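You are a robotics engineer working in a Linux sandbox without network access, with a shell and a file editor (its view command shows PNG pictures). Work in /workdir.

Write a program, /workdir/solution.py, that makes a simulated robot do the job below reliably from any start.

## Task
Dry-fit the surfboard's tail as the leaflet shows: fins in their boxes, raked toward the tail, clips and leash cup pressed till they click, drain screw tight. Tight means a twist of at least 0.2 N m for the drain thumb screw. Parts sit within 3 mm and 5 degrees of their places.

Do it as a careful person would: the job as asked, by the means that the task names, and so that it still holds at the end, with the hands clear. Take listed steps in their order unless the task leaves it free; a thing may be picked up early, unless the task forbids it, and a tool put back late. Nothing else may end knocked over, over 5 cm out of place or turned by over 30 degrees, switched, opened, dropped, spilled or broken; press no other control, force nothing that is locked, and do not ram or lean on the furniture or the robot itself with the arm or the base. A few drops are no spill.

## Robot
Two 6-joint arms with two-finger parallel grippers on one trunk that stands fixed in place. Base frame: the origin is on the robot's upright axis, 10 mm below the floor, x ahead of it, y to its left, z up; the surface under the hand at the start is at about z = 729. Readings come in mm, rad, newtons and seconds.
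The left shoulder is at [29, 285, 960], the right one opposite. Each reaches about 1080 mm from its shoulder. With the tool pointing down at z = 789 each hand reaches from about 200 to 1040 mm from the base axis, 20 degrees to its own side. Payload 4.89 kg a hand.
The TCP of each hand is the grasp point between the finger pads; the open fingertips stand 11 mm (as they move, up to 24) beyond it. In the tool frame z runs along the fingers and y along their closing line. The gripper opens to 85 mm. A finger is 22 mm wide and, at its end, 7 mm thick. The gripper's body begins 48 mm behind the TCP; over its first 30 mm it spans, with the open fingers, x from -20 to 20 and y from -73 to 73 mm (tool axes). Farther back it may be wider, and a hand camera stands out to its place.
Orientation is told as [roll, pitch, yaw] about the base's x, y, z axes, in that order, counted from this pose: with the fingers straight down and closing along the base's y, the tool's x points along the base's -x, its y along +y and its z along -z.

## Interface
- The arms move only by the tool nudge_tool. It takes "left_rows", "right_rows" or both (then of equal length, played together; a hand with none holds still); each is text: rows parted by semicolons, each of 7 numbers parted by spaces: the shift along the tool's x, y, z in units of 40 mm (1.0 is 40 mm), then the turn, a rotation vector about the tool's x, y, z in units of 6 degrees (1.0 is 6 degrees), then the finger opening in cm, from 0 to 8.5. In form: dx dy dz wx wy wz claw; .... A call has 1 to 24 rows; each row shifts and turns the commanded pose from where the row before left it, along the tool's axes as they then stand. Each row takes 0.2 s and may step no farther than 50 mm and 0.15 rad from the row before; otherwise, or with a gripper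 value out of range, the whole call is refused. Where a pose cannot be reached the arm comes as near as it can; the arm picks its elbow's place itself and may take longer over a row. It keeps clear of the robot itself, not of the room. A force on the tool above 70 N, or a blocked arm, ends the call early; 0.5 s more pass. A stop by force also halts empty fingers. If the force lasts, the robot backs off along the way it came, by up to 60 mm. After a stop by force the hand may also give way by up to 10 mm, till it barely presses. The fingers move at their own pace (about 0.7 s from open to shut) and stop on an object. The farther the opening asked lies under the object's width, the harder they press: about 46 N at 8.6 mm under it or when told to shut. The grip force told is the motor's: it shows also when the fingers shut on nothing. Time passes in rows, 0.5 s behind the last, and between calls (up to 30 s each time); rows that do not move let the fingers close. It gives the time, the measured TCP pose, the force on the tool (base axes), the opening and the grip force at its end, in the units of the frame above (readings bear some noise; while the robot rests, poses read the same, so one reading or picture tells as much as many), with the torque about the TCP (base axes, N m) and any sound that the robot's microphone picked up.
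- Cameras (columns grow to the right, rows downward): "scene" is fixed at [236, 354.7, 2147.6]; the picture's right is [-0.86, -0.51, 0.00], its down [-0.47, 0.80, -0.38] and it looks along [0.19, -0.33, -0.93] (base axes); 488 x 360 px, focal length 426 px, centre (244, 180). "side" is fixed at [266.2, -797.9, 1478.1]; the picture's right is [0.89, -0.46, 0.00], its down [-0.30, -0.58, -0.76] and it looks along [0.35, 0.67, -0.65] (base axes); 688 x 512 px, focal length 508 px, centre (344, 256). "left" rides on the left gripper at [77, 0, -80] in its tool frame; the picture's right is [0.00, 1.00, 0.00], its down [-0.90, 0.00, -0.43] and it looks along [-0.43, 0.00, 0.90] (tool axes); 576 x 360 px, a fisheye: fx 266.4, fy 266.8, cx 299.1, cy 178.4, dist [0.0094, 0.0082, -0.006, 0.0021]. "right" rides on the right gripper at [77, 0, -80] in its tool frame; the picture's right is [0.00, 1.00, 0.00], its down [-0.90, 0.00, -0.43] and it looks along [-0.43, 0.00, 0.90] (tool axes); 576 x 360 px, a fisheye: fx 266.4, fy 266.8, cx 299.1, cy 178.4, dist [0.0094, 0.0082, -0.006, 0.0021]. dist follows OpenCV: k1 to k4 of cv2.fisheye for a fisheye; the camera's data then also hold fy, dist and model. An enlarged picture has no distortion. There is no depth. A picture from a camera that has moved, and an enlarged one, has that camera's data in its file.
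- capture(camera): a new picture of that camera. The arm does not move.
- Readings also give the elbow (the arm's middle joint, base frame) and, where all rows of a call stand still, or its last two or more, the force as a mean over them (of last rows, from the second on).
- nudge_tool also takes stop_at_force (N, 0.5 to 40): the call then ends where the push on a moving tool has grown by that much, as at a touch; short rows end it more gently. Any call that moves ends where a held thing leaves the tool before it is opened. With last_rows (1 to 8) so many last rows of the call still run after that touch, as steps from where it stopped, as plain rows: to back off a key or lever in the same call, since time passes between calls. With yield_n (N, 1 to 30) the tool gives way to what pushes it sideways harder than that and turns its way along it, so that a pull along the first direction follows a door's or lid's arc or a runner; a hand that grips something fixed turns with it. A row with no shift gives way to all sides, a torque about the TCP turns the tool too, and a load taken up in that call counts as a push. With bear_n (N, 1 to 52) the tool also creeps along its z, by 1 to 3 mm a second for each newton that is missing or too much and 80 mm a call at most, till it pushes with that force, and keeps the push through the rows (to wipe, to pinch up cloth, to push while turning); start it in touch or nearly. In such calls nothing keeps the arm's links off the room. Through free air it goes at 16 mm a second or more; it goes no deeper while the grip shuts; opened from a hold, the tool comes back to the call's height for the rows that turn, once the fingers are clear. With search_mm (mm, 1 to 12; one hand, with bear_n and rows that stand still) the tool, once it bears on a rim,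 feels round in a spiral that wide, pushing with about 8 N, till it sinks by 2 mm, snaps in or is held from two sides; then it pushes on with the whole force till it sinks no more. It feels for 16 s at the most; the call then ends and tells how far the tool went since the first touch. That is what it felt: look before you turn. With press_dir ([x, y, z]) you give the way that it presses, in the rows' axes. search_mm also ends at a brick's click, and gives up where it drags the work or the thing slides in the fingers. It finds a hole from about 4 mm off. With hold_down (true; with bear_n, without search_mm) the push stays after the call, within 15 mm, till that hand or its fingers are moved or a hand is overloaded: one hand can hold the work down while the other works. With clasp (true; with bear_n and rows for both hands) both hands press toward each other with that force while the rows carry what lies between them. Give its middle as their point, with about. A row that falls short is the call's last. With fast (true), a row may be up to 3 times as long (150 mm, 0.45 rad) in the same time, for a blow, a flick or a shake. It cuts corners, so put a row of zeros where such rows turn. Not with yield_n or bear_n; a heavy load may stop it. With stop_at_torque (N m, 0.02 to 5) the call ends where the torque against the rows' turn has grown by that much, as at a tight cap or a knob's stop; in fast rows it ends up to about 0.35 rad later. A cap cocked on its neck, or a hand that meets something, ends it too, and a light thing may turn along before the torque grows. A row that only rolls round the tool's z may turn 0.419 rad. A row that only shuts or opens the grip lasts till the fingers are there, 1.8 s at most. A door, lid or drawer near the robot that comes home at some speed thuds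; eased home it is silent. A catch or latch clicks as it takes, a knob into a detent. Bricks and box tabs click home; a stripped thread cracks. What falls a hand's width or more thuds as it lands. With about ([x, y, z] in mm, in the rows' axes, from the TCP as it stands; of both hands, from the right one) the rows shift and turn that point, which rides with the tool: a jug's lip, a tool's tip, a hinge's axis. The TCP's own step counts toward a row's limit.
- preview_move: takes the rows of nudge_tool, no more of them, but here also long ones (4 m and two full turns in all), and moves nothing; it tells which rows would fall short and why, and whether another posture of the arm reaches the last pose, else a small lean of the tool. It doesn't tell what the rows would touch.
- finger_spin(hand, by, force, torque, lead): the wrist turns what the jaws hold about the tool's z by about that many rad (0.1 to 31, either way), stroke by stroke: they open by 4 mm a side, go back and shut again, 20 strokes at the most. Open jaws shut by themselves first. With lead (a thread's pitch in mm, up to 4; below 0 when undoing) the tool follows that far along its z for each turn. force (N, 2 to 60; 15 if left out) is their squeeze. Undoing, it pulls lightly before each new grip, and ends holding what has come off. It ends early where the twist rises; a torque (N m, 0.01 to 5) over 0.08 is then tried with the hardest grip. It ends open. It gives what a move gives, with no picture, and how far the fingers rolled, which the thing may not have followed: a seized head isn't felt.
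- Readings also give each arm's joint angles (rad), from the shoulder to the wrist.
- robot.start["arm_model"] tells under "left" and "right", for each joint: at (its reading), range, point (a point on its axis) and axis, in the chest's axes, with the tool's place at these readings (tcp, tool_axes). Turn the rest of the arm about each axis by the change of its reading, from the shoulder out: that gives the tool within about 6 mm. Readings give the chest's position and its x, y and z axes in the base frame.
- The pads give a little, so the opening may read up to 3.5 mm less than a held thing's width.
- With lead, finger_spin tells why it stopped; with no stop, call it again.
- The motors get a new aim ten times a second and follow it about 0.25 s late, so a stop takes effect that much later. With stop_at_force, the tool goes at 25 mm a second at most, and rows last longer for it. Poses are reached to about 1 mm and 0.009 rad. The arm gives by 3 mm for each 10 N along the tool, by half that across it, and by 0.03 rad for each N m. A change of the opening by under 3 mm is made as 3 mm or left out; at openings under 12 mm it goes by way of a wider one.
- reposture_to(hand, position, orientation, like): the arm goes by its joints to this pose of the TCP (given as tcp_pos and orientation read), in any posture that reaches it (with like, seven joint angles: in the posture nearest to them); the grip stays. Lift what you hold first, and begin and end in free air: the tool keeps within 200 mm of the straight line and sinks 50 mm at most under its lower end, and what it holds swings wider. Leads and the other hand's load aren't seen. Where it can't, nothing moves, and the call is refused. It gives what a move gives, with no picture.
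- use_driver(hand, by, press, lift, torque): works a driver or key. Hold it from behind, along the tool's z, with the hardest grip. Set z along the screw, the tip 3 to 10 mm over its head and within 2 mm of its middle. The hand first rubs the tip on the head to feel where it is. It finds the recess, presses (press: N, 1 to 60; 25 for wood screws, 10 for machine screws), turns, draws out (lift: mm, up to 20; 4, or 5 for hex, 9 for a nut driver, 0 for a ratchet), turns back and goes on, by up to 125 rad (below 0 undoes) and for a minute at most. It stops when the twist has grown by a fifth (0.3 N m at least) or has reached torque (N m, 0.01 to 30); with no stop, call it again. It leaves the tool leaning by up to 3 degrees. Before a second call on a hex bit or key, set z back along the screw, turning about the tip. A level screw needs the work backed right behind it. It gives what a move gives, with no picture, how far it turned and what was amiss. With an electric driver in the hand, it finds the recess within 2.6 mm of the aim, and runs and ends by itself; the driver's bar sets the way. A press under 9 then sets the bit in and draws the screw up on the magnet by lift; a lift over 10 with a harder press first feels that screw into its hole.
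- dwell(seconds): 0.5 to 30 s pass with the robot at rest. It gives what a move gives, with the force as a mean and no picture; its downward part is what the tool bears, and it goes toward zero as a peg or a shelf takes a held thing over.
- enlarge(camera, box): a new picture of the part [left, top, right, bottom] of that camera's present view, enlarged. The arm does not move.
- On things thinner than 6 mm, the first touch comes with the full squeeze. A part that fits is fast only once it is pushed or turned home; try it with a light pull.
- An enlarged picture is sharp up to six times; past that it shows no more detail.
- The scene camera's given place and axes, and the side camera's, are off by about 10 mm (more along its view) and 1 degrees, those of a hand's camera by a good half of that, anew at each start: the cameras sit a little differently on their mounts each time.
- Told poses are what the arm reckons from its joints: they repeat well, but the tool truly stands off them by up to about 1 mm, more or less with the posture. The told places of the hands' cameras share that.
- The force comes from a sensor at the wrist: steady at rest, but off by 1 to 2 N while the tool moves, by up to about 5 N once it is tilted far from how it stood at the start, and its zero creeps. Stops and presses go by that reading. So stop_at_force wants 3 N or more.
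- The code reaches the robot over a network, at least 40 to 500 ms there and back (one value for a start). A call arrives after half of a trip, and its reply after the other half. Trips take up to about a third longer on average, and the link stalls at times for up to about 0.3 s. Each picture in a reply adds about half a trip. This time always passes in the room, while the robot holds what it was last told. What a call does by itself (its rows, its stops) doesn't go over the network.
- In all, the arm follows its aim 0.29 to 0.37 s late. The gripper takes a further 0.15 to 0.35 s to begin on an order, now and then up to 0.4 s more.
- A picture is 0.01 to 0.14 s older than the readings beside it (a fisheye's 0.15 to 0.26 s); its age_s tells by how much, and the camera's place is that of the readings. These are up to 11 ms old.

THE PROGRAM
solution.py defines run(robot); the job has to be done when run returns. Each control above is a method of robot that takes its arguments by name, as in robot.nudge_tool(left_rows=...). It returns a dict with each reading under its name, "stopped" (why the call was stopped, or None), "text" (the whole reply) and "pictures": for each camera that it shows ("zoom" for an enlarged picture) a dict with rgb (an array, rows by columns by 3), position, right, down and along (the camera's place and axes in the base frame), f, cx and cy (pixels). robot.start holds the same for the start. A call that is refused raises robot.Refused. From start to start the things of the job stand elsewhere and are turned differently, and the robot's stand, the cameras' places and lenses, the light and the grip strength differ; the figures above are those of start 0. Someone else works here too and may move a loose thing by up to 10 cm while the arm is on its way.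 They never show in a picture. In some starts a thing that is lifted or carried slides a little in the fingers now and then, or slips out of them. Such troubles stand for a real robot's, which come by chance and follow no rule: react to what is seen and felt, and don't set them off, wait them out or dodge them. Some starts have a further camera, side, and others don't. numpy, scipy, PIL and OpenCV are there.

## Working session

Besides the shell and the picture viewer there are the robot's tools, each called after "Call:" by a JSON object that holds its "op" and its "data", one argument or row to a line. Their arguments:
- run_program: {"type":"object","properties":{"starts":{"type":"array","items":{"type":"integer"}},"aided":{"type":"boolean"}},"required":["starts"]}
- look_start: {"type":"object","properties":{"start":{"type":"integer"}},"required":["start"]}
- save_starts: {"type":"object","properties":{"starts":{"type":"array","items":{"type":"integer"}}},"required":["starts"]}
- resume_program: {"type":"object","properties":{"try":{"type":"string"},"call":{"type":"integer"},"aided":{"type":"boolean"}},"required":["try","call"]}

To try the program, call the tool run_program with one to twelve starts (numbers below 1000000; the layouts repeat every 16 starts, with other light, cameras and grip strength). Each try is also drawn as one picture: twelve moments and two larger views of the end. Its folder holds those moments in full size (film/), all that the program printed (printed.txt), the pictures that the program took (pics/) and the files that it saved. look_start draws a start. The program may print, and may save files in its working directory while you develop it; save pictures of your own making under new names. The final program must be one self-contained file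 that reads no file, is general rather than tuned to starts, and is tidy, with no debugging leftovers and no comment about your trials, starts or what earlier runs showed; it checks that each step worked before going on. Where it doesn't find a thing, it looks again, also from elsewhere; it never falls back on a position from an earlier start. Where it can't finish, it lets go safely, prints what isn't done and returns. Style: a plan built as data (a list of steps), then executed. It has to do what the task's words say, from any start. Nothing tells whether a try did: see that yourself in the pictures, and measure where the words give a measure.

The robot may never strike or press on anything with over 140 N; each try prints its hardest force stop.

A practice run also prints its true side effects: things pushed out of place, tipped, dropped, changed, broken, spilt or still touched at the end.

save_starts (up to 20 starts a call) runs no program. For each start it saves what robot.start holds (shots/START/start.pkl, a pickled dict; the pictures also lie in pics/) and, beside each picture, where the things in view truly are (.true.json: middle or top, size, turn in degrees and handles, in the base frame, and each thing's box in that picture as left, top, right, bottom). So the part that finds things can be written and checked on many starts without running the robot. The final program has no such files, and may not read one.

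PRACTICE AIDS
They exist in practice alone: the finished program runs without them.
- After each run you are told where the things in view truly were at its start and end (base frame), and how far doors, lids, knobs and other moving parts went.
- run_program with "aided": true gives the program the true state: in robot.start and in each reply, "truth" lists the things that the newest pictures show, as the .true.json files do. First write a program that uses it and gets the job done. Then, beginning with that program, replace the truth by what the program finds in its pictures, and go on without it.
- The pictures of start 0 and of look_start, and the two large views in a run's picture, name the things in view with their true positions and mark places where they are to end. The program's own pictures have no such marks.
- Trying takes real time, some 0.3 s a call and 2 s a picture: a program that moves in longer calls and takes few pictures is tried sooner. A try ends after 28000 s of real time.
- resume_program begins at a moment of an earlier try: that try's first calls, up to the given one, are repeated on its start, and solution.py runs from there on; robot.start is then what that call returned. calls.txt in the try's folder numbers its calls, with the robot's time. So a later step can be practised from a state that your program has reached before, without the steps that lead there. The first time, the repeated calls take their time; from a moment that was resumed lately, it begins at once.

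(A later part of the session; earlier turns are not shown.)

View /workdir/v/m.png

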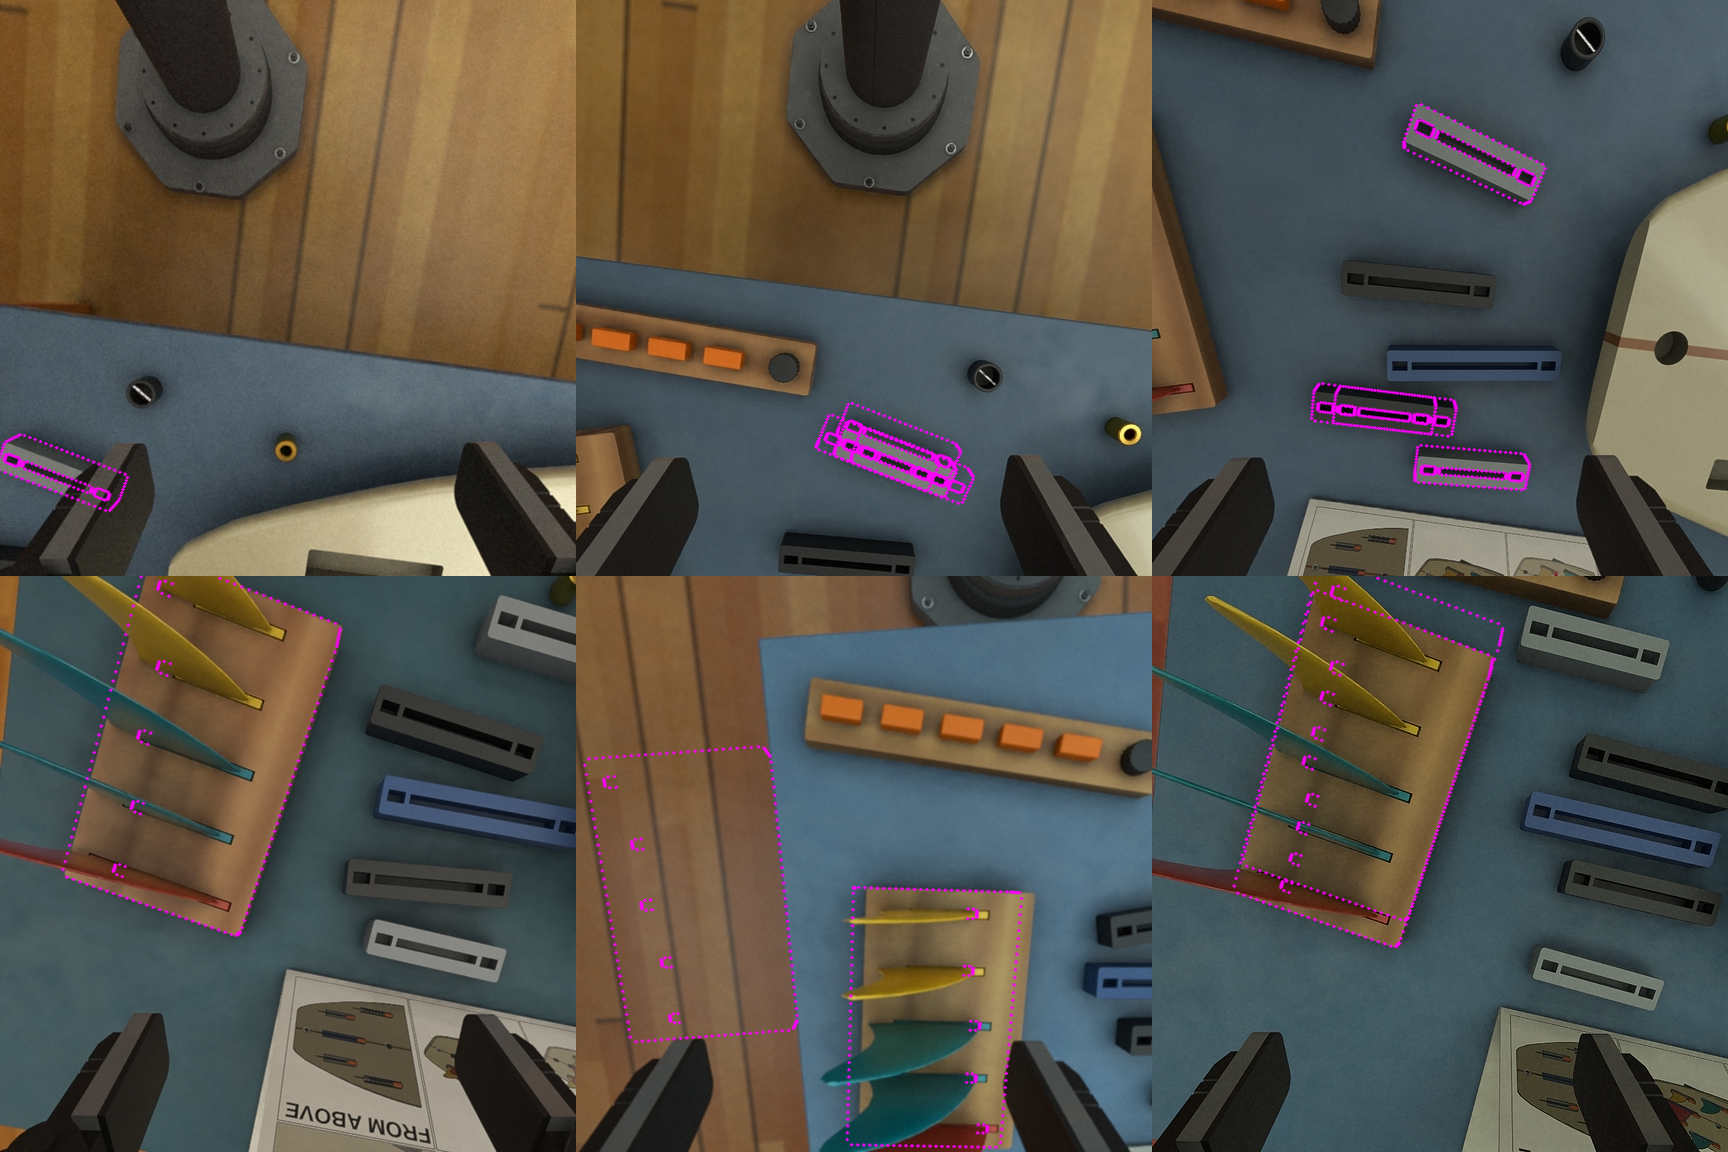

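```bash
cd /workdir && ls && wc -l src/*.py && cat src/a_geom.py src/b_vision.py
```

```text
__pycache__
an1.py
ba0.py
ba1.py
base0.py
base1.py
common.py
dev.py
dims.py
exp.py
harness.py
mk.sh
mont.py
off1.py
old
pics
runs
shots
solution.py
src
start0
sv.pkl
t_board.py
t_spot.py
t_stock.py
v
vis0.py
  127 src/a_geom.py
  190 src/b_vision.py
  246 src/c_kit.py
  165 src/d_arm.py
   94 src/e_bench.py
   90 src/f_job.py
  912 total
"""Dry-fit a five-fin surfboard tail with a two-armed robot.

Lengths are in mm, angles in rad, forces in N.  A pose is a 4 x 4 matrix.
"""
import copy
import itertools
from dataclasses import dataclass, field

import cv2
import numpy as np
from scipy.ndimage import gaussian_filter1d
from scipy.optimize import least_squares
from scipy.spatial.transform import Rotation

HANDS = ("left", "right")
OTHER = {"left": "right", "right": "left"}
SIDE = {"left": 1.0, "right": -1.0}
UP = np.array([0.0, 0.0, 1.0])


class Setback(Exception):
    """An action did not have the effect that was expected of it."""


# ---------------------------------------------------------------- geometry

def pose(place=(0, 0, 0), turn=(0, 0, 0)):
    T = np.eye(4)
    T[:3, :3] = cv2.Rodrigues(np.array(turn, float))[0]
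    T[:3, 3] = place
    return T


def shift(x=0.0, y=0.0, z=0.0):
    T = np.eye(4)
    T[:3, 3] = x, y, z
    return T


def upright(place, yaw):
    return pose(place, (0, 0, yaw))


def inv(T):
    out = np.eye(4)
    out[:3, :3] = T[:3, :3].T
    out[:3, 3] = -T[:3, :3].T @ T[:3, 3]
    return out


def apply(T, points):
    return np.asarray(points, float) @ T[:3, :3].T + T[:3, 3]


def turn_of(T):
    return Rotation.from_matrix(T[:3, :3]).as_rotvec()


def yaw_of(T):
    return np.arctan2(T[1, 0], T[0, 0])


def tilt_of(T):
    return np.arccos(np.clip(T[2, 2], -1, 1))


def wrap(angle, period=2 * np.pi):
    return (angle + period / 2) % period - period / 2


def unit(v):
    return v / (np.linalg.norm(v, axis=-1, keepdims=True) + 1e-12)


def gap(A, B):
    """Distance and angle between two poses."""
    return np.linalg.norm(A[:3, 3] - B[:3, 3]), np.linalg.norm(turn_of(inv(A) @ B))


def swing(a, b):
    """Rotation vector of the shortest turn that takes direction a to direction b."""
    axis = np.cross(a, b)
    return unit(axis) * np.arctan2(np.linalg.norm(axis), np.dot(a, b))


def lattice(low, high, step):
    """Points, at most step apart, that fill a block."""
    lines = [np.linspace(a, b, int(np.ceil((b - a) / step)) + 1) for a, b in zip(low, high)]
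    return np.stack(np.meshgrid(*lines), -1).reshape(-1, 3)


def distances(points, blocks):
    """For each block (low corner, high corner) how far the nearest point lies outside it."""
    beyond = np.maximum(blocks[:, None, 0] - points, points - blocks[:, None, 1])
    return (np.linalg.norm(np.maximum(beyond, 0), axis=2) + np.minimum(beyond.max(2), 0)).min(1, initial=1e3)


def corners(blocks):
    return np.array([corner for block in blocks for corner in itertools.product(*np.transpose(block))])


DOWN = np.diag([-1.0, 1.0, -1.0, 1.0])


def tool(place, yaw=0.0, pitch=0.0, roll=0.0):
    """Tool pose: fingers down, pitched about the closing line, rolled, and turned by yaw."""
    return upright(place, yaw) @ pose(turn=(roll, 0, 0)) @ pose(turn=(0, pitch, 0)) @ DOWN


def split(T):
    """A tool pose as six numbers (place, lean, yaw) that can be blended without winding up the wrist."""
    lean = swing(-UP, T[:3, 2])
    return np.r_[T[:3, 3], lean[:2], yaw_of(pose(turn=-lean) @ T @ DOWN)]


def join(v):
    return pose(v[:3], (v[3], v[4], 0)) @ upright((0, 0, 0), v[5]) @ DOWN


def between(A, B, step, turn=0.13):
    """Tool poses from A (left out) to B, at most step and turn apart."""
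    a, b = split(A), split(B)
    d = b - a
    n = int(max(1, np.ceil(np.linalg.norm(d[:3]) / step),
                np.ceil((np.linalg.norm(d[3:5]) + abs(d[5])) / turn)))
    return [join(a + d * k / n) for k in range(1, n + 1)]


# ------------------------------------------------------------------ vision
# A set of edges is an array with one row per sample: point (3), tangent (3),
# outward direction (3) and sign (+1 brighter outward, -1 darker outward, 0 either).

def segment(a, b, outward, sign=0, step=None):
    a, b = np.array(a, float), np.array(b, float)
    length = np.linalg.norm(b - a)
    count = max(1, int(length / step if step else length ** 0.65))
    points = a + (b - a) * ((np.arange(count) + 0.5) / count)[:, None]
    return np.c_[points, np.tile(np.r_[unit(b - a), outward, sign], (count, 1))]


def rectangle(length, width, sign=0, at=(0, 0, 0), corner=1.0):
    x, y = length / 2, width / 2
    sides = [segment((corner - x, s * y, 0), (x - corner, s * y, 0), (0, s, 0), sign) for s in (1, -1)]
    sides += [segment((s * x, corner - y, 0), (s * x, y - corner, 0), (s, 0, 0), sign, width / 9) for s in (1, -1)]
    return moved(shift(*at), np.vstack(sides))


def circle(diameter, sign=0, at=(0, 0, 0), count=40):
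    angle = (np.arange(count) + 0.5) * 2 * np.pi / count
    outward = np.c_[np.cos(angle), np.sin(angle), np.zeros(count)]
    return np.c_[outward * diameter / 2 + at, np.cross(UP, outward), outward, np.full(count, sign)]


def moved(T, edges):
    R = T[:3, :3].T
    return np.c_[apply(T, edges[:, :3]), edges[:, 3:6] @ R, edges[:, 6:9] @ R, edges[:, 9]]


def blocked(origin, points, blocks):
    """Which points are hidden from origin by one of the blocks (pose, low corner, high corner)."""
    hidden = np.zeros(len(points), bool)
    for T, low, high in blocks:
        start = apply(inv(T), origin)
        way = apply(inv(T), points) - start + 1e-9
        a, b = (low - start) / way, (high - start) / way
        enter, leave = np.minimum(a, b).max(1), np.maximum(a, b).min(1)
        hidden |= (enter < leave) & (enter < 1) & (leave > 0)
    return hidden


class Shot:
    """A picture with its camera, and with the blocks and points (screen) that may be in the way."""

    def __init__(self, picture, mount, blocks=(), screen=()):
        self.image = picture["rgb"].astype(np.float32)
        self.size = np.array(self.image.shape[1::-1])
        axes = Rotation.from_matrix(np.stack([picture[k] for k in ("right", "down", "along")], 1))
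        self.told = pose(picture["position"], axes.as_rotvec())
        self.eye = self.told @ mount
        self.focal = np.array([picture["f"], picture.get("fy", picture["f"])])
        self.centre = np.array([picture["cx"], picture["cy"]]) - 0.5
        self.fisheye = picture["dist"] if picture.get("model") == "fisheye" else None
        self.blocks, self.screen = list(blocks), np.reshape(screen, (-1, 3))

    def lens(self, points):
        """Pixels of points that are given in the camera's frame."""
        xy, z = points[..., :2], points[..., 2:]
        if self.fisheye is None:
            return self.centre + self.focal * xy / np.maximum(z, 1e-3)
        radius = np.linalg.norm(xy, axis=-1, keepdims=True) + 1e-9
        angle = np.arctan2(radius, z)
        bent = angle * np.polyval(np.r_[self.fisheye[::-1], 1], angle ** 2)
        return self.centre + self.focal * xy * bent / radius

    def pixels(self, points):
        return self.lens(apply(inv(self.eye), points))

    def within(self, pixels, border=2):
        return np.all((pixels > border) & (pixels < self.size - 1 - border), -1)

    def shows(self, points):
        eye = self.eye[:3, 3]
        screen = self.screen[self.screen[:, 2] > points[:, 2].min(initial=np.inf) + 6]
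        screen = screen[self.within(self.pixels(screen), -40)]
        beside = ((screen - eye) ** 2).sum(1) - (unit(points - eye) @ (screen - eye).T) ** 2
        hidden = ((beside < 6.5 ** 2) & (screen[:, 2] > points[:, 2:] + 6)).any(1)
        return self.within(self.pixels(points), 5) & ~hidden & ~blocked(eye, points, self.blocks)

    def sample(self, pixels):
        return cv2.remap(self.image, pixels.astype(np.float32), None, cv2.INTER_LINEAR,
                         borderMode=cv2.BORDER_REPLICATE)

    def colours(self, points):
        return self.sample(self.pixels(points)[None])[0]

    def tinted(self, hue):
        """The same view in grey, the brighter the more a thing leans toward that hue."""
        shot = copy.copy(self)
        weights = 80 * np.cos(np.radians(hue - np.array([0, 120, 240], np.float32)))
        shot.image = np.dstack([np.clip(100 + np.log(self.image + 20) @ weights, 0, None)] * 3)
        return shot

    def plan_view(self, centre, radius, step):
        """The level plane through centre as seen from above: picture, its points, and where it is valid."""
        line = np.arange(-radius, radius + step / 2, step)
        x, y = np.meshgrid(line, line)
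        points = np.stack([x, y, 0 * x], -1) + centre
        pixels = self.pixels(points)
        return self.sample(pixels), points, self.within(pixels)

    def trace(self, edges, reach):
        """Look across each edge (camera's frame) for the picture's own edge, up to reach mm away.

        Returns which were found, their pixels, their normals and the pixels per mm.
        """
        at = self.lens(edges[:, :3])
        along = unit(self.lens(edges[:, :3] + 0.3 * edges[:, 3:6]) - at)
        across = along[:, ::-1] * (1, -1)
        outward = self.lens(edges[:, :3] + 0.3 * edges[:, 6:9]) - at
        across *= np.where((across * outward).sum(1) < 0, -1, 1)[:, None]
        zoom = self.focal[0] / np.maximum(edges[:, 2], 1.0)
        typical = np.median(zoom)
        blur, span = max(0.8, 0.14 * typical), max(2.0, reach * typical)
        offsets = np.arange(-int(2 * span + 6 * blur), int(2 * span + 6 * blur) + 1) / 2
        line = at[:, None] + offsets[None, :, None] * across[:, None]
        strips = np.linspace(-1, 1, 5) * max(1.5, 0.6 * typical)
        profile = np.mean([self.sample(line + s * along[:, None]) for s in strips], 0)
        slope = gaussian_filter1d(profile, 2 * blur, axis=1, order=1) * 5 * blur
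        sign = edges[:, 9:]
        strength = np.where(sign == 0, np.sqrt((slope ** 2).mean(2)), sign * slope.mean(2))
        before, here, after = strength[:, :-2], strength[:, 1:-1], strength[:, 2:]
        peak = (here > before) & (here >= after) & (here > 4.0) & (abs(offsets[1:-1]) <= span)
        best = np.argmax(peak * here * np.exp(-(offsets[1:-1] / span) ** 2), 1)
        pick = np.arange(len(edges)), best
        curve = np.minimum(before[pick] - 2 * here[pick] + after[pick], -1e-6)
        found = peak[pick] & self.within(at)
        offset = np.where(found, offsets[best + 1] + 0.25 * (before[pick] - after[pick]) / curve, 0)
        return found, at + offset[:, None] * across, across, zoom


def refine(shot, edges, guess, spread, reaches=(3.0, 1.5, 0.8)):
    """Move a pose till its edges lie on those of the picture.

    spread tells how far off the guess may be, along and about its own axes.
    Returns the pose and the share of the visible edges that agree with it, in their worse half.
    """
    edges = edges[shot.shows(apply(guess, edges[:, :3]))]
    if len(edges) < 8:
        return guess, 0.0
    seen, spread, x = inv(shot.eye) @ guess, np.array(spread, float), np.zeros(6)
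    for reach in reaches:
        found, at, across, zoom = shot.trace(moved(seen @ pose(x[:3], x[3:]), edges), reach)

        def misses(v):
            points = apply(seen @ pose(v[:3], v[3:]), edges[:, :3])
            return (((shot.lens(points) - at) * across).sum(1) / zoom)[found]

        slope = np.stack([misses(x + 1e-3 * d) - misses(x - 1e-3 * d) for d in np.diag(spread)], 1) / 2e-3
        for softness in (0.6, 0.4, 0.25, 0.2, 0.2):
            miss = misses(x)
            tolerance = np.maximum(softness * reach, 0.4 / zoom[found])
            weighted = slope.T * (800.0 / len(edges) / (1 + (miss / tolerance) ** 2))
            x = x - spread * np.linalg.solve(weighted @ slope + np.eye(6), weighted @ miss + x / spread)
    agree = found.copy()
    agree[found] = abs(misses(x)) < np.maximum(0.5, 1.3 / zoom[found])
    lengthwise = np.argsort(edges[:, np.ptp(edges[:, :3], axis=0).argmax()])
    return guess @ pose(x[:3], x[3:]), min(half.mean() for half in np.array_split(agree[lengthwise], 2))


def detect(shot, edges, centre, radius, yaws, count, step):
    """The likeliest upright poses, near centre and at its height, of a flat pattern of edges."""
    half = int(np.linalg.norm(edges[:, :2], axis=1).max() / step) + 2
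    image, points, valid = shot.plan_view(centre, radius + half * step, step / 2)
    image, points, valid = cv2.GaussianBlur(image, (0, 0), 1.6)[::2, ::2], points[::2, ::2], valid[::2, ::2]
    gy, gx = (g * valid[..., None] for g in np.gradient(np.log(image + 20), axis=(0, 1)))
    power = (gx ** 2 + gy ** 2).mean(2) + 0.025 ** 2
    fields = np.dstack([gx.mean(2) / np.sqrt(power), gy.mean(2) / np.sqrt(power),
                        (gx ** 2 - gy ** 2).mean(2) / power, 2 * (gx * gy).mean(2) / power]).astype(np.float32)
    scores = []
    for yaw in yaws:
        turned = moved(upright((0, 0, 0), yaw), edges)
        column, row = np.round(turned[:, :2] / step).astype(int).T + half
        nx, ny, sign = turned[:, 6], turned[:, 7], turned[:, 9]
        template = np.zeros((2 * half + 1, 2 * half + 1, 4), np.float32)
        np.add.at(template, (row, column),
                  np.c_[sign * nx, sign * ny, (sign == 0) * (nx ** 2 - ny ** 2), (sign == 0) * 2 * nx * ny])
        scores.append(cv2.matchTemplate(fields, template / len(edges), cv2.TM_CCORR))
    score, which = np.max(scores, 0), np.argmax(scores, 0)
    found = []
    for _ in range(count):
        row, column = np.unravel_index(score.argmax(), score.shape)
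        if score[row, column] < 0.25:
            break
        found.append(upright(points[row + half, column + half], yaws[which[row, column]]))
        cv2.circle(score, (int(column), int(row)), 11, -1.0, -1)
    return found
```

```bash
cd /workdir && cat src/c_kit.py
```

```text
# ----------------------------------------------------------------- the kit
# Shapes at the kit's nominal size; its true scale is measured.  The board's frame lies
# in its top at the middle pocket, with x toward the nose.

POCKETS = {                     # name: x, y, length
    "front left": (140, 165, 136), "front right": (140, -165, 136),
    "rear left": (-15, 110, 116), "rear right": (-15, -110, 116),
    "middle": (0, 0, 166),
}
HOLES = {"drain": (180, 0, 22), "leash": (-145, 0, 28)}     # name: x, y, diameter
HOSTS = ("short box", "medium box", "long box", "collar", "cup")       # these go into the board itself
BOARD_HEIGHT = 80.0
BOARD_OUTLINE = np.array([(-190, 92), (-178, 113), (-140, 136), (-60, 169), (0, 189), (100, 212), (400, 250)])
TABS = {"small fin": 69, "large fin": 89, "keel": 119}
RACK_SLOTS = {104: "small fin", 52: "small fin", 0: "large fin", -52: "large fin", -104: "keel"}
RAIL_FEET = {"screw": 7.5, "clip": 9.5}     # how high above the table these stand in their rail
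STOCK = {"short box": 2, "medium box": 2, "long box": 1, "collar": 1, "cup": 1, "screw": 1,
         "small fin": 2, "large fin": 2, "keel": 1, "clip": 5, "rack": 1}
LEVEL = (3, 3, 0.5, 0.005, 0.005, 0.2)      # how unsure the pose of a thing on a level surface is
SOCKET = 12.2                   # from a box's end to the middle of its clip socket
FIN_PROFILE = np.array([        # in chords behind the blade's front, and in blade heights
    (0, 0), (.071, .165), (.181, .323), (.294, .451), (.43, .58), (.569, .685), (.65, .75), (.87, .875),
    (1.05, .945), (1.226, .996), (1.295, 1), (1.335, .957), (1.31, .867), (1.093, .593), (.998, .435),
    (.965, .283), (.977, .14), (1, 0)])


class Solid:
    """An upright block, or without a width a cylinder, with rounded edges."""

    def __init__(self, length, width, low, high, rounding):
        half = np.array([length, width or length]) / 2
        self.low, self.high, self.rounding = np.r_[-half, low], np.r_[half, high], rounding
        self.round = not width
        corners = circle(2, count=32)[:, :2] if self.round else np.array([(1, -1), (1, 1), (-1, 1), (-1, -1)])
        self.core = corners * (half - rounding)

    def silhouette(self, eye, step=None):
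        r, ends = self.rounding, np.roll(self.core, -1, 0)
        normals = np.cross(np.c_[unit(ends - self.core), 0 * ends[:, 0]], UP)
        front = ((eye[:2] - self.core) * normals[:, :2]).sum(1) > r
        levels = {-1: self.low[2] + r, 1: self.high[2] - r}
        lines = [(np.r_[a, z], np.r_[b, z], normal + way * UP)
                 for way, z in levels.items() for a, b, normal, seen in zip(self.core, ends, normals, front)
                 if seen != ((eye[2] - z) * way > r)]
        lines += [(np.r_[a, levels[-1]], np.r_[a, levels[1]], normals[i] + normals[i - 1])
                  for i, a in enumerate(self.core) if front[i] != front[i - 1]]
        edges = np.vstack([segment(*line, 0, step) for line in lines])
        normal = unit(np.cross(edges[:, 3:6], edges[:, :3] - eye))
        edges[:, 6:9] = normal * np.sign((normal * edges[:, 6:9]).sum(1, keepdims=True))
        edges[:, :3] += r * edges[:, 6:9]
        return edges

    def points(self):
        points = lattice(self.low, self.high, max(4.0, min(self.high[:2]) / 10))
        points = points[((points == self.low) | (points == self.high)).any(1)]
        if self.round:
            radius = np.linalg.norm(points[:, :2], axis=1, keepdims=True)
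            points[:, :2] *= self.high[0] / np.maximum(radius, self.high[0])
        return points


@dataclass(eq=False)
class Kind:
    """A sort of part.  Its frame lies in the middle of its foot, with z up and x along it."""
    name: str
    solids: list
    depth: float                    # how far it goes into its seat
    hue: tuple = None               # middle and half width in degrees, least saturation
    marks: np.ndarray = field(default_factory=lambda: np.zeros((0, 10)))
    blade: np.ndarray = None        # a fin's outline

    def __post_init__(self):
        self.points = np.vstack([solid.points() for solid in self.solids])
        if self.blade is not None:
            outline = self.blade[:, ::2].astype(np.float32)
            inner = [p for p in lattice(self.blade.min(0), self.blade.max(0), 5.0)
                     if cv2.pointPolygonTest(outline, (p[0], p[2]), False) > 0]
            self.points = np.vstack([self.points, inner, self.rim()[:, :3]])
        self.body = self.solids[-1]
        self.low, self.high = self.points.min(0), self.points.max(0)
        self.middle = (self.low + self.high) / 2

    def rim(self):
        return np.vstack([segment(a, b, np.cross((0, 1, 0), unit(b - a))) for a, b in zip(self.blade, self.blade[1:])])

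    def edges(self, eye):
        """The edges that show from eye, which is given in the part's frame."""
        edges = [solid.silhouette(eye) for solid in self.solids]
        if self.blade is not None:
            tab = self.body.silhouette(eye, 1.2)
            toe = tab[tab[:, 0] > self.blade[0, 0] - 4]
            if abs(unit(eye - self.middle)[1]) < 0.3:
                return toe
            return np.vstack([toe[::3], tab[tab[:, 2] < self.depth - 1][::4], self.rim()])
        if unit(eye - self.body.high[2] * UP)[2] > 0.3:
            edges.append(self.marks)
        edges = np.vstack(edges)
        own = [(np.eye(4), self.body.low + 0.2, self.body.high)] if len(self.solids) > 1 else []
        return edges[~(blocked(eye, edges[:, :3], own) & (edges[:, 2] < self.body.low[2]))]

    def coloured(self, colours):
        """Which of the colours could be this part's."""
        if self.hue is None:
            return np.ones(colours.shape[:-1], bool)
        hsv = cv2.cvtColor(colours.reshape(1, -1, 3) / 255, cv2.COLOR_RGB2HSV).reshape(colours.shape)
        return (abs(wrap(hsv[..., 0] - self.hue[0], 360)) < self.hue[1]) & (hsv[..., 1] > self.hue[2])

    def colour_share(self, shot, T):
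        """How much of the part, if it is at T, has the right colour in the picture."""
        points = apply(T, self.points + 0.2 * (self.points.mean(0) - self.points))
        if self.blade is None:
            points = points[points[:, 2] > points[:, 2].max() - 3]
        points = points[shot.shows(points)]
        return self.coloured(shot.colours(points)).mean() if len(points) else 0.0

    def measure(self, shot, T, about, spread, reaches=(3.0, 1.5, 0.8), sign=0):
        """The part's pose improved from a picture, moving along and about the axes of the frame about."""
        edges = moved(inv(about) @ T, self.edges(apply(inv(T), shot.eye[:3, 3])))
        edges[:, 9] += sign
        fitted, share = refine(shot, edges, about, spread, reaches)
        return fitted @ inv(about) @ T, share

    def spot(self, shot, centre, radius, count=1, face=(0, 0, 0)):
        """Poses and scores of such parts that rest, turned by face, on the level surface through centre."""
        rest = pose(turn=face) @ shift(*-self.middle)
        rest[2, 3] -= apply(rest, self.points)[:, 2].min()
        pattern = moved(rest, self.edges(apply(inv(rest), 400 * UP)))
        height, size = pattern[:, 2].mean(), np.linalg.norm(pattern[:, :2], axis=1).max()
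        step = max(1.25, size / 50)
        yaws = np.arange(0, 2 * np.pi if np.any(face) or self.name == "rack" else np.pi, 3 * step / size)
        sign, view = (-1, shot.tinted(self.hue[0])) if self.hue and not len(self.marks) else (0, shot)
        pattern[:, 9] += sign
        found = []
        for place in detect(view, pattern, centre + height * UP, radius, yaws, count, step):
            T, share = self.measure(view, place @ shift(z=-height) @ rest, place, LEVEL, (2.4 * step, 1.2 * step, 1), sign)
            if self.colour_share(shot, T) > 0.4:
                found.append((T, share * shot.shows(apply(T, self.points[::7])).mean()))
        return found


def make_kit(scale):
    def solid(*sizes):
        return Solid(*np.multiply(sizes, scale))

    def marks(*edges):
        return np.vstack(edges) * np.r_[[scale] * 3, [1] * 7]

    def box(name, length, hue=None):
        sockets = [rectangle(14.1, 9.15, 1, (end * (length / 2 - SOCKET), 0, 24)) for end in (1, -1)]
        return Kind(name, [solid(length, 30, 0, 24, 0.6)], 20 * scale, hue,
                    marks(rectangle(length - 46, 7.7, 1, (0, 0, 24)), *sockets))

    def fin(name, chord, height, hue):
        (u, v), tab = FIN_PROFILE.T, TABS[name]
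        blade = np.c_[tab / 2 - 10.4 - chord * u, 0 * u, 14 + height * v] * scale
        return Kind(name, [solid(tab, 7, 0, 14, 0.4)], 14 * scale, hue, blade=blade)

    bar = [segment((-9, y, 22.5), (9, y, 22.5), (0, np.sign(y), 0), -1, 1.5) for y in (0.9, -0.9)]
    slots = [rectangle(TABS[name] + 2, 8.6, 1, (0, y, 28)) for y, name in RACK_SLOTS.items()]
    kinds = [
        Kind("rack", [solid(150, 248, 0, 28, 1.5)], 0, (30, 22, 0.2),
             marks(*(slot[slot[:, 0] > slot[:, 0].max() - 12] for slot in slots))),
        box("short box", 116), box("medium box", 136), box("long box", 166, (220, 30, 0.15)),
        fin("small fin", 86, 92, (48, 15, 0.45)), fin("large fin", 104, 112, (178, 35, 0.35)),
        fin("keel", 124, 150, (3, 18, 0.4)),
        Kind("collar", [solid(22, 0, 0, 24, 1.4)], 20 * scale, (48, 20, 0.3),
             marks(circle(20, -1, (0, 0, 24)), circle(12.6, 1, (0, 0, 24)))),
        Kind("cup", [solid(28, 0, 0, 24, 1.4)], 20 * scale, None,
             marks(circle(22.6, 1, (0, 0, 24)), *bar)),
        Kind("screw", [solid(9.6, 0, 0, 12, 0.8), solid(26.6, 0, 12, 26, 1.0)], 12 * scale),
        Kind("clip", [solid(13.2, 8.2, 0, 10, 0.5), solid(34, 16, 10, 24.3, 1.8)], 10 * scale, (25, 15, 0.5)),
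    ]
    return {kind.name: kind for kind in kinds}


def board_edges(scale):
    edges = [rectangle(length * scale + 0.85, 30 * scale + 0.85, 1, (x * scale, y * scale, 0), 3.5)
             for x, y, length in POCKETS.values()]
    edges += [circle(diameter * scale + 0.55, 1, (x * scale, y * scale, 0)) for x, y, diameter in HOLES.values()]
    return np.vstack(edges)


def find_board(shot, centre):
    """The board's pose at nominal scale, from the pattern of its dark pockets; None if it is not seen."""
    step = 2.0
    image, points, valid = shot.plan_view(centre, 560, step)
    grey = cv2.GaussianBlur(image[..., 0], (0, 0), 0.8)
    around = cv2.morphologyEx(grey, cv2.MORPH_CLOSE, cv2.getStructuringElement(cv2.MORPH_ELLIPSE, (27, 27)))
    dark = cv2.morphologyEx(((grey < 0.72 * around) & valid).astype(np.uint8), cv2.MORPH_OPEN, np.ones((6, 6)))
    spots = []
    for contour in cv2.findContours(dark, cv2.RETR_LIST, cv2.CHAIN_APPROX_NONE)[0]:
        (column, row), sides, _ = cv2.minAreaRect(contour)
        if 12 < min(sides) * step < 45 and cv2.contourArea(contour) > 0.65 * np.prod(sides):
            spots.append((complex(*points[0, 0, :2]) + step * complex(column, row), max(sides) * step))
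    if len(spots) < 4:
        return None
    places, lengths = map(np.array, zip(*spots))
    marks = np.array([*POCKETS.values(), *HOLES.values()], float)
    pattern = marks[:, 0] + 1j * marks[:, 1]
    best, board = 3.0, None
    for (i, j), (a, b) in itertools.product(itertools.combinations(range(len(POCKETS)), 2),
                                            itertools.permutations(places[lengths > 70], 2)):
        factor = (a - b) / (pattern[i] - pattern[j])
        if not 0.7 < abs(factor) < 1.4:
            continue
        origin = a - factor * pattern[i]
        miss = abs((origin + factor * pattern)[:, None] - places) + abs(abs(factor) * marks[:, 2:] - lengths) / 2
        score = np.exp(-(miss.min(1) / 16) ** 2).sum()
        if score > best:
            eye = shot.eye[:3, 3]
            place = eye + ((origin.real, origin.imag, centre[2]) - eye) / abs(factor)
            best, board = score, upright(place, np.angle(factor))
    return board



def sight_board(shot, board, scale):
    """The pose that a board of nominal size would have in this picture, and how well it fits."""
    eye = shot.eye[:3, 3]
    expected = upright(eye + (board[:3, 3] - eye) / scale, yaw_of(board))
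    guesses = [T for T in (expected, find_board(shot, expected[:3, 3])) if T is not None]
    fits = [refine(shot, board_edges(1.0), T, (10, 10, 10, 0.03, 0.03, 0.03), (12, 6, 3, 1.5, 1)) for T in guesses]
    return max(fits, key=lambda fit: fit[1])


def solve_mount(sights, board, scale, spread):
    """The camera's true seat on its hand, the board's pose and the scale that explain all the sights.

    spread tells how far off the given board pose (6) and scale (1) may be.
    """
    marks = board_edges(1.0)[::4, :3]
    views = [(shot, marks[shot.shows(apply(seen, marks))], seen) for shot, seen in sights]
    spread = np.r_[[6.0] * 3, [0.012] * 3, spread]

    def unpack(x):
        x = x * spread
        return pose(x[:3], x[3:6]), board @ pose(x[6:9], x[9:12]), scale + x[12]

    def misses(x):
        mount, T, size = unpack(x)
        pixels = [shot.lens(apply(inv(shot.told @ mount) @ T, size * points)) - shot.pixels(apply(seen, points))
                  for shot, points, seen in views]
        return np.concatenate([x] + [4 * miss.ravel() / np.sqrt(len(miss)) for miss in pixels])

    return unpack(least_squares(misses, np.zeros(13)).x)
```

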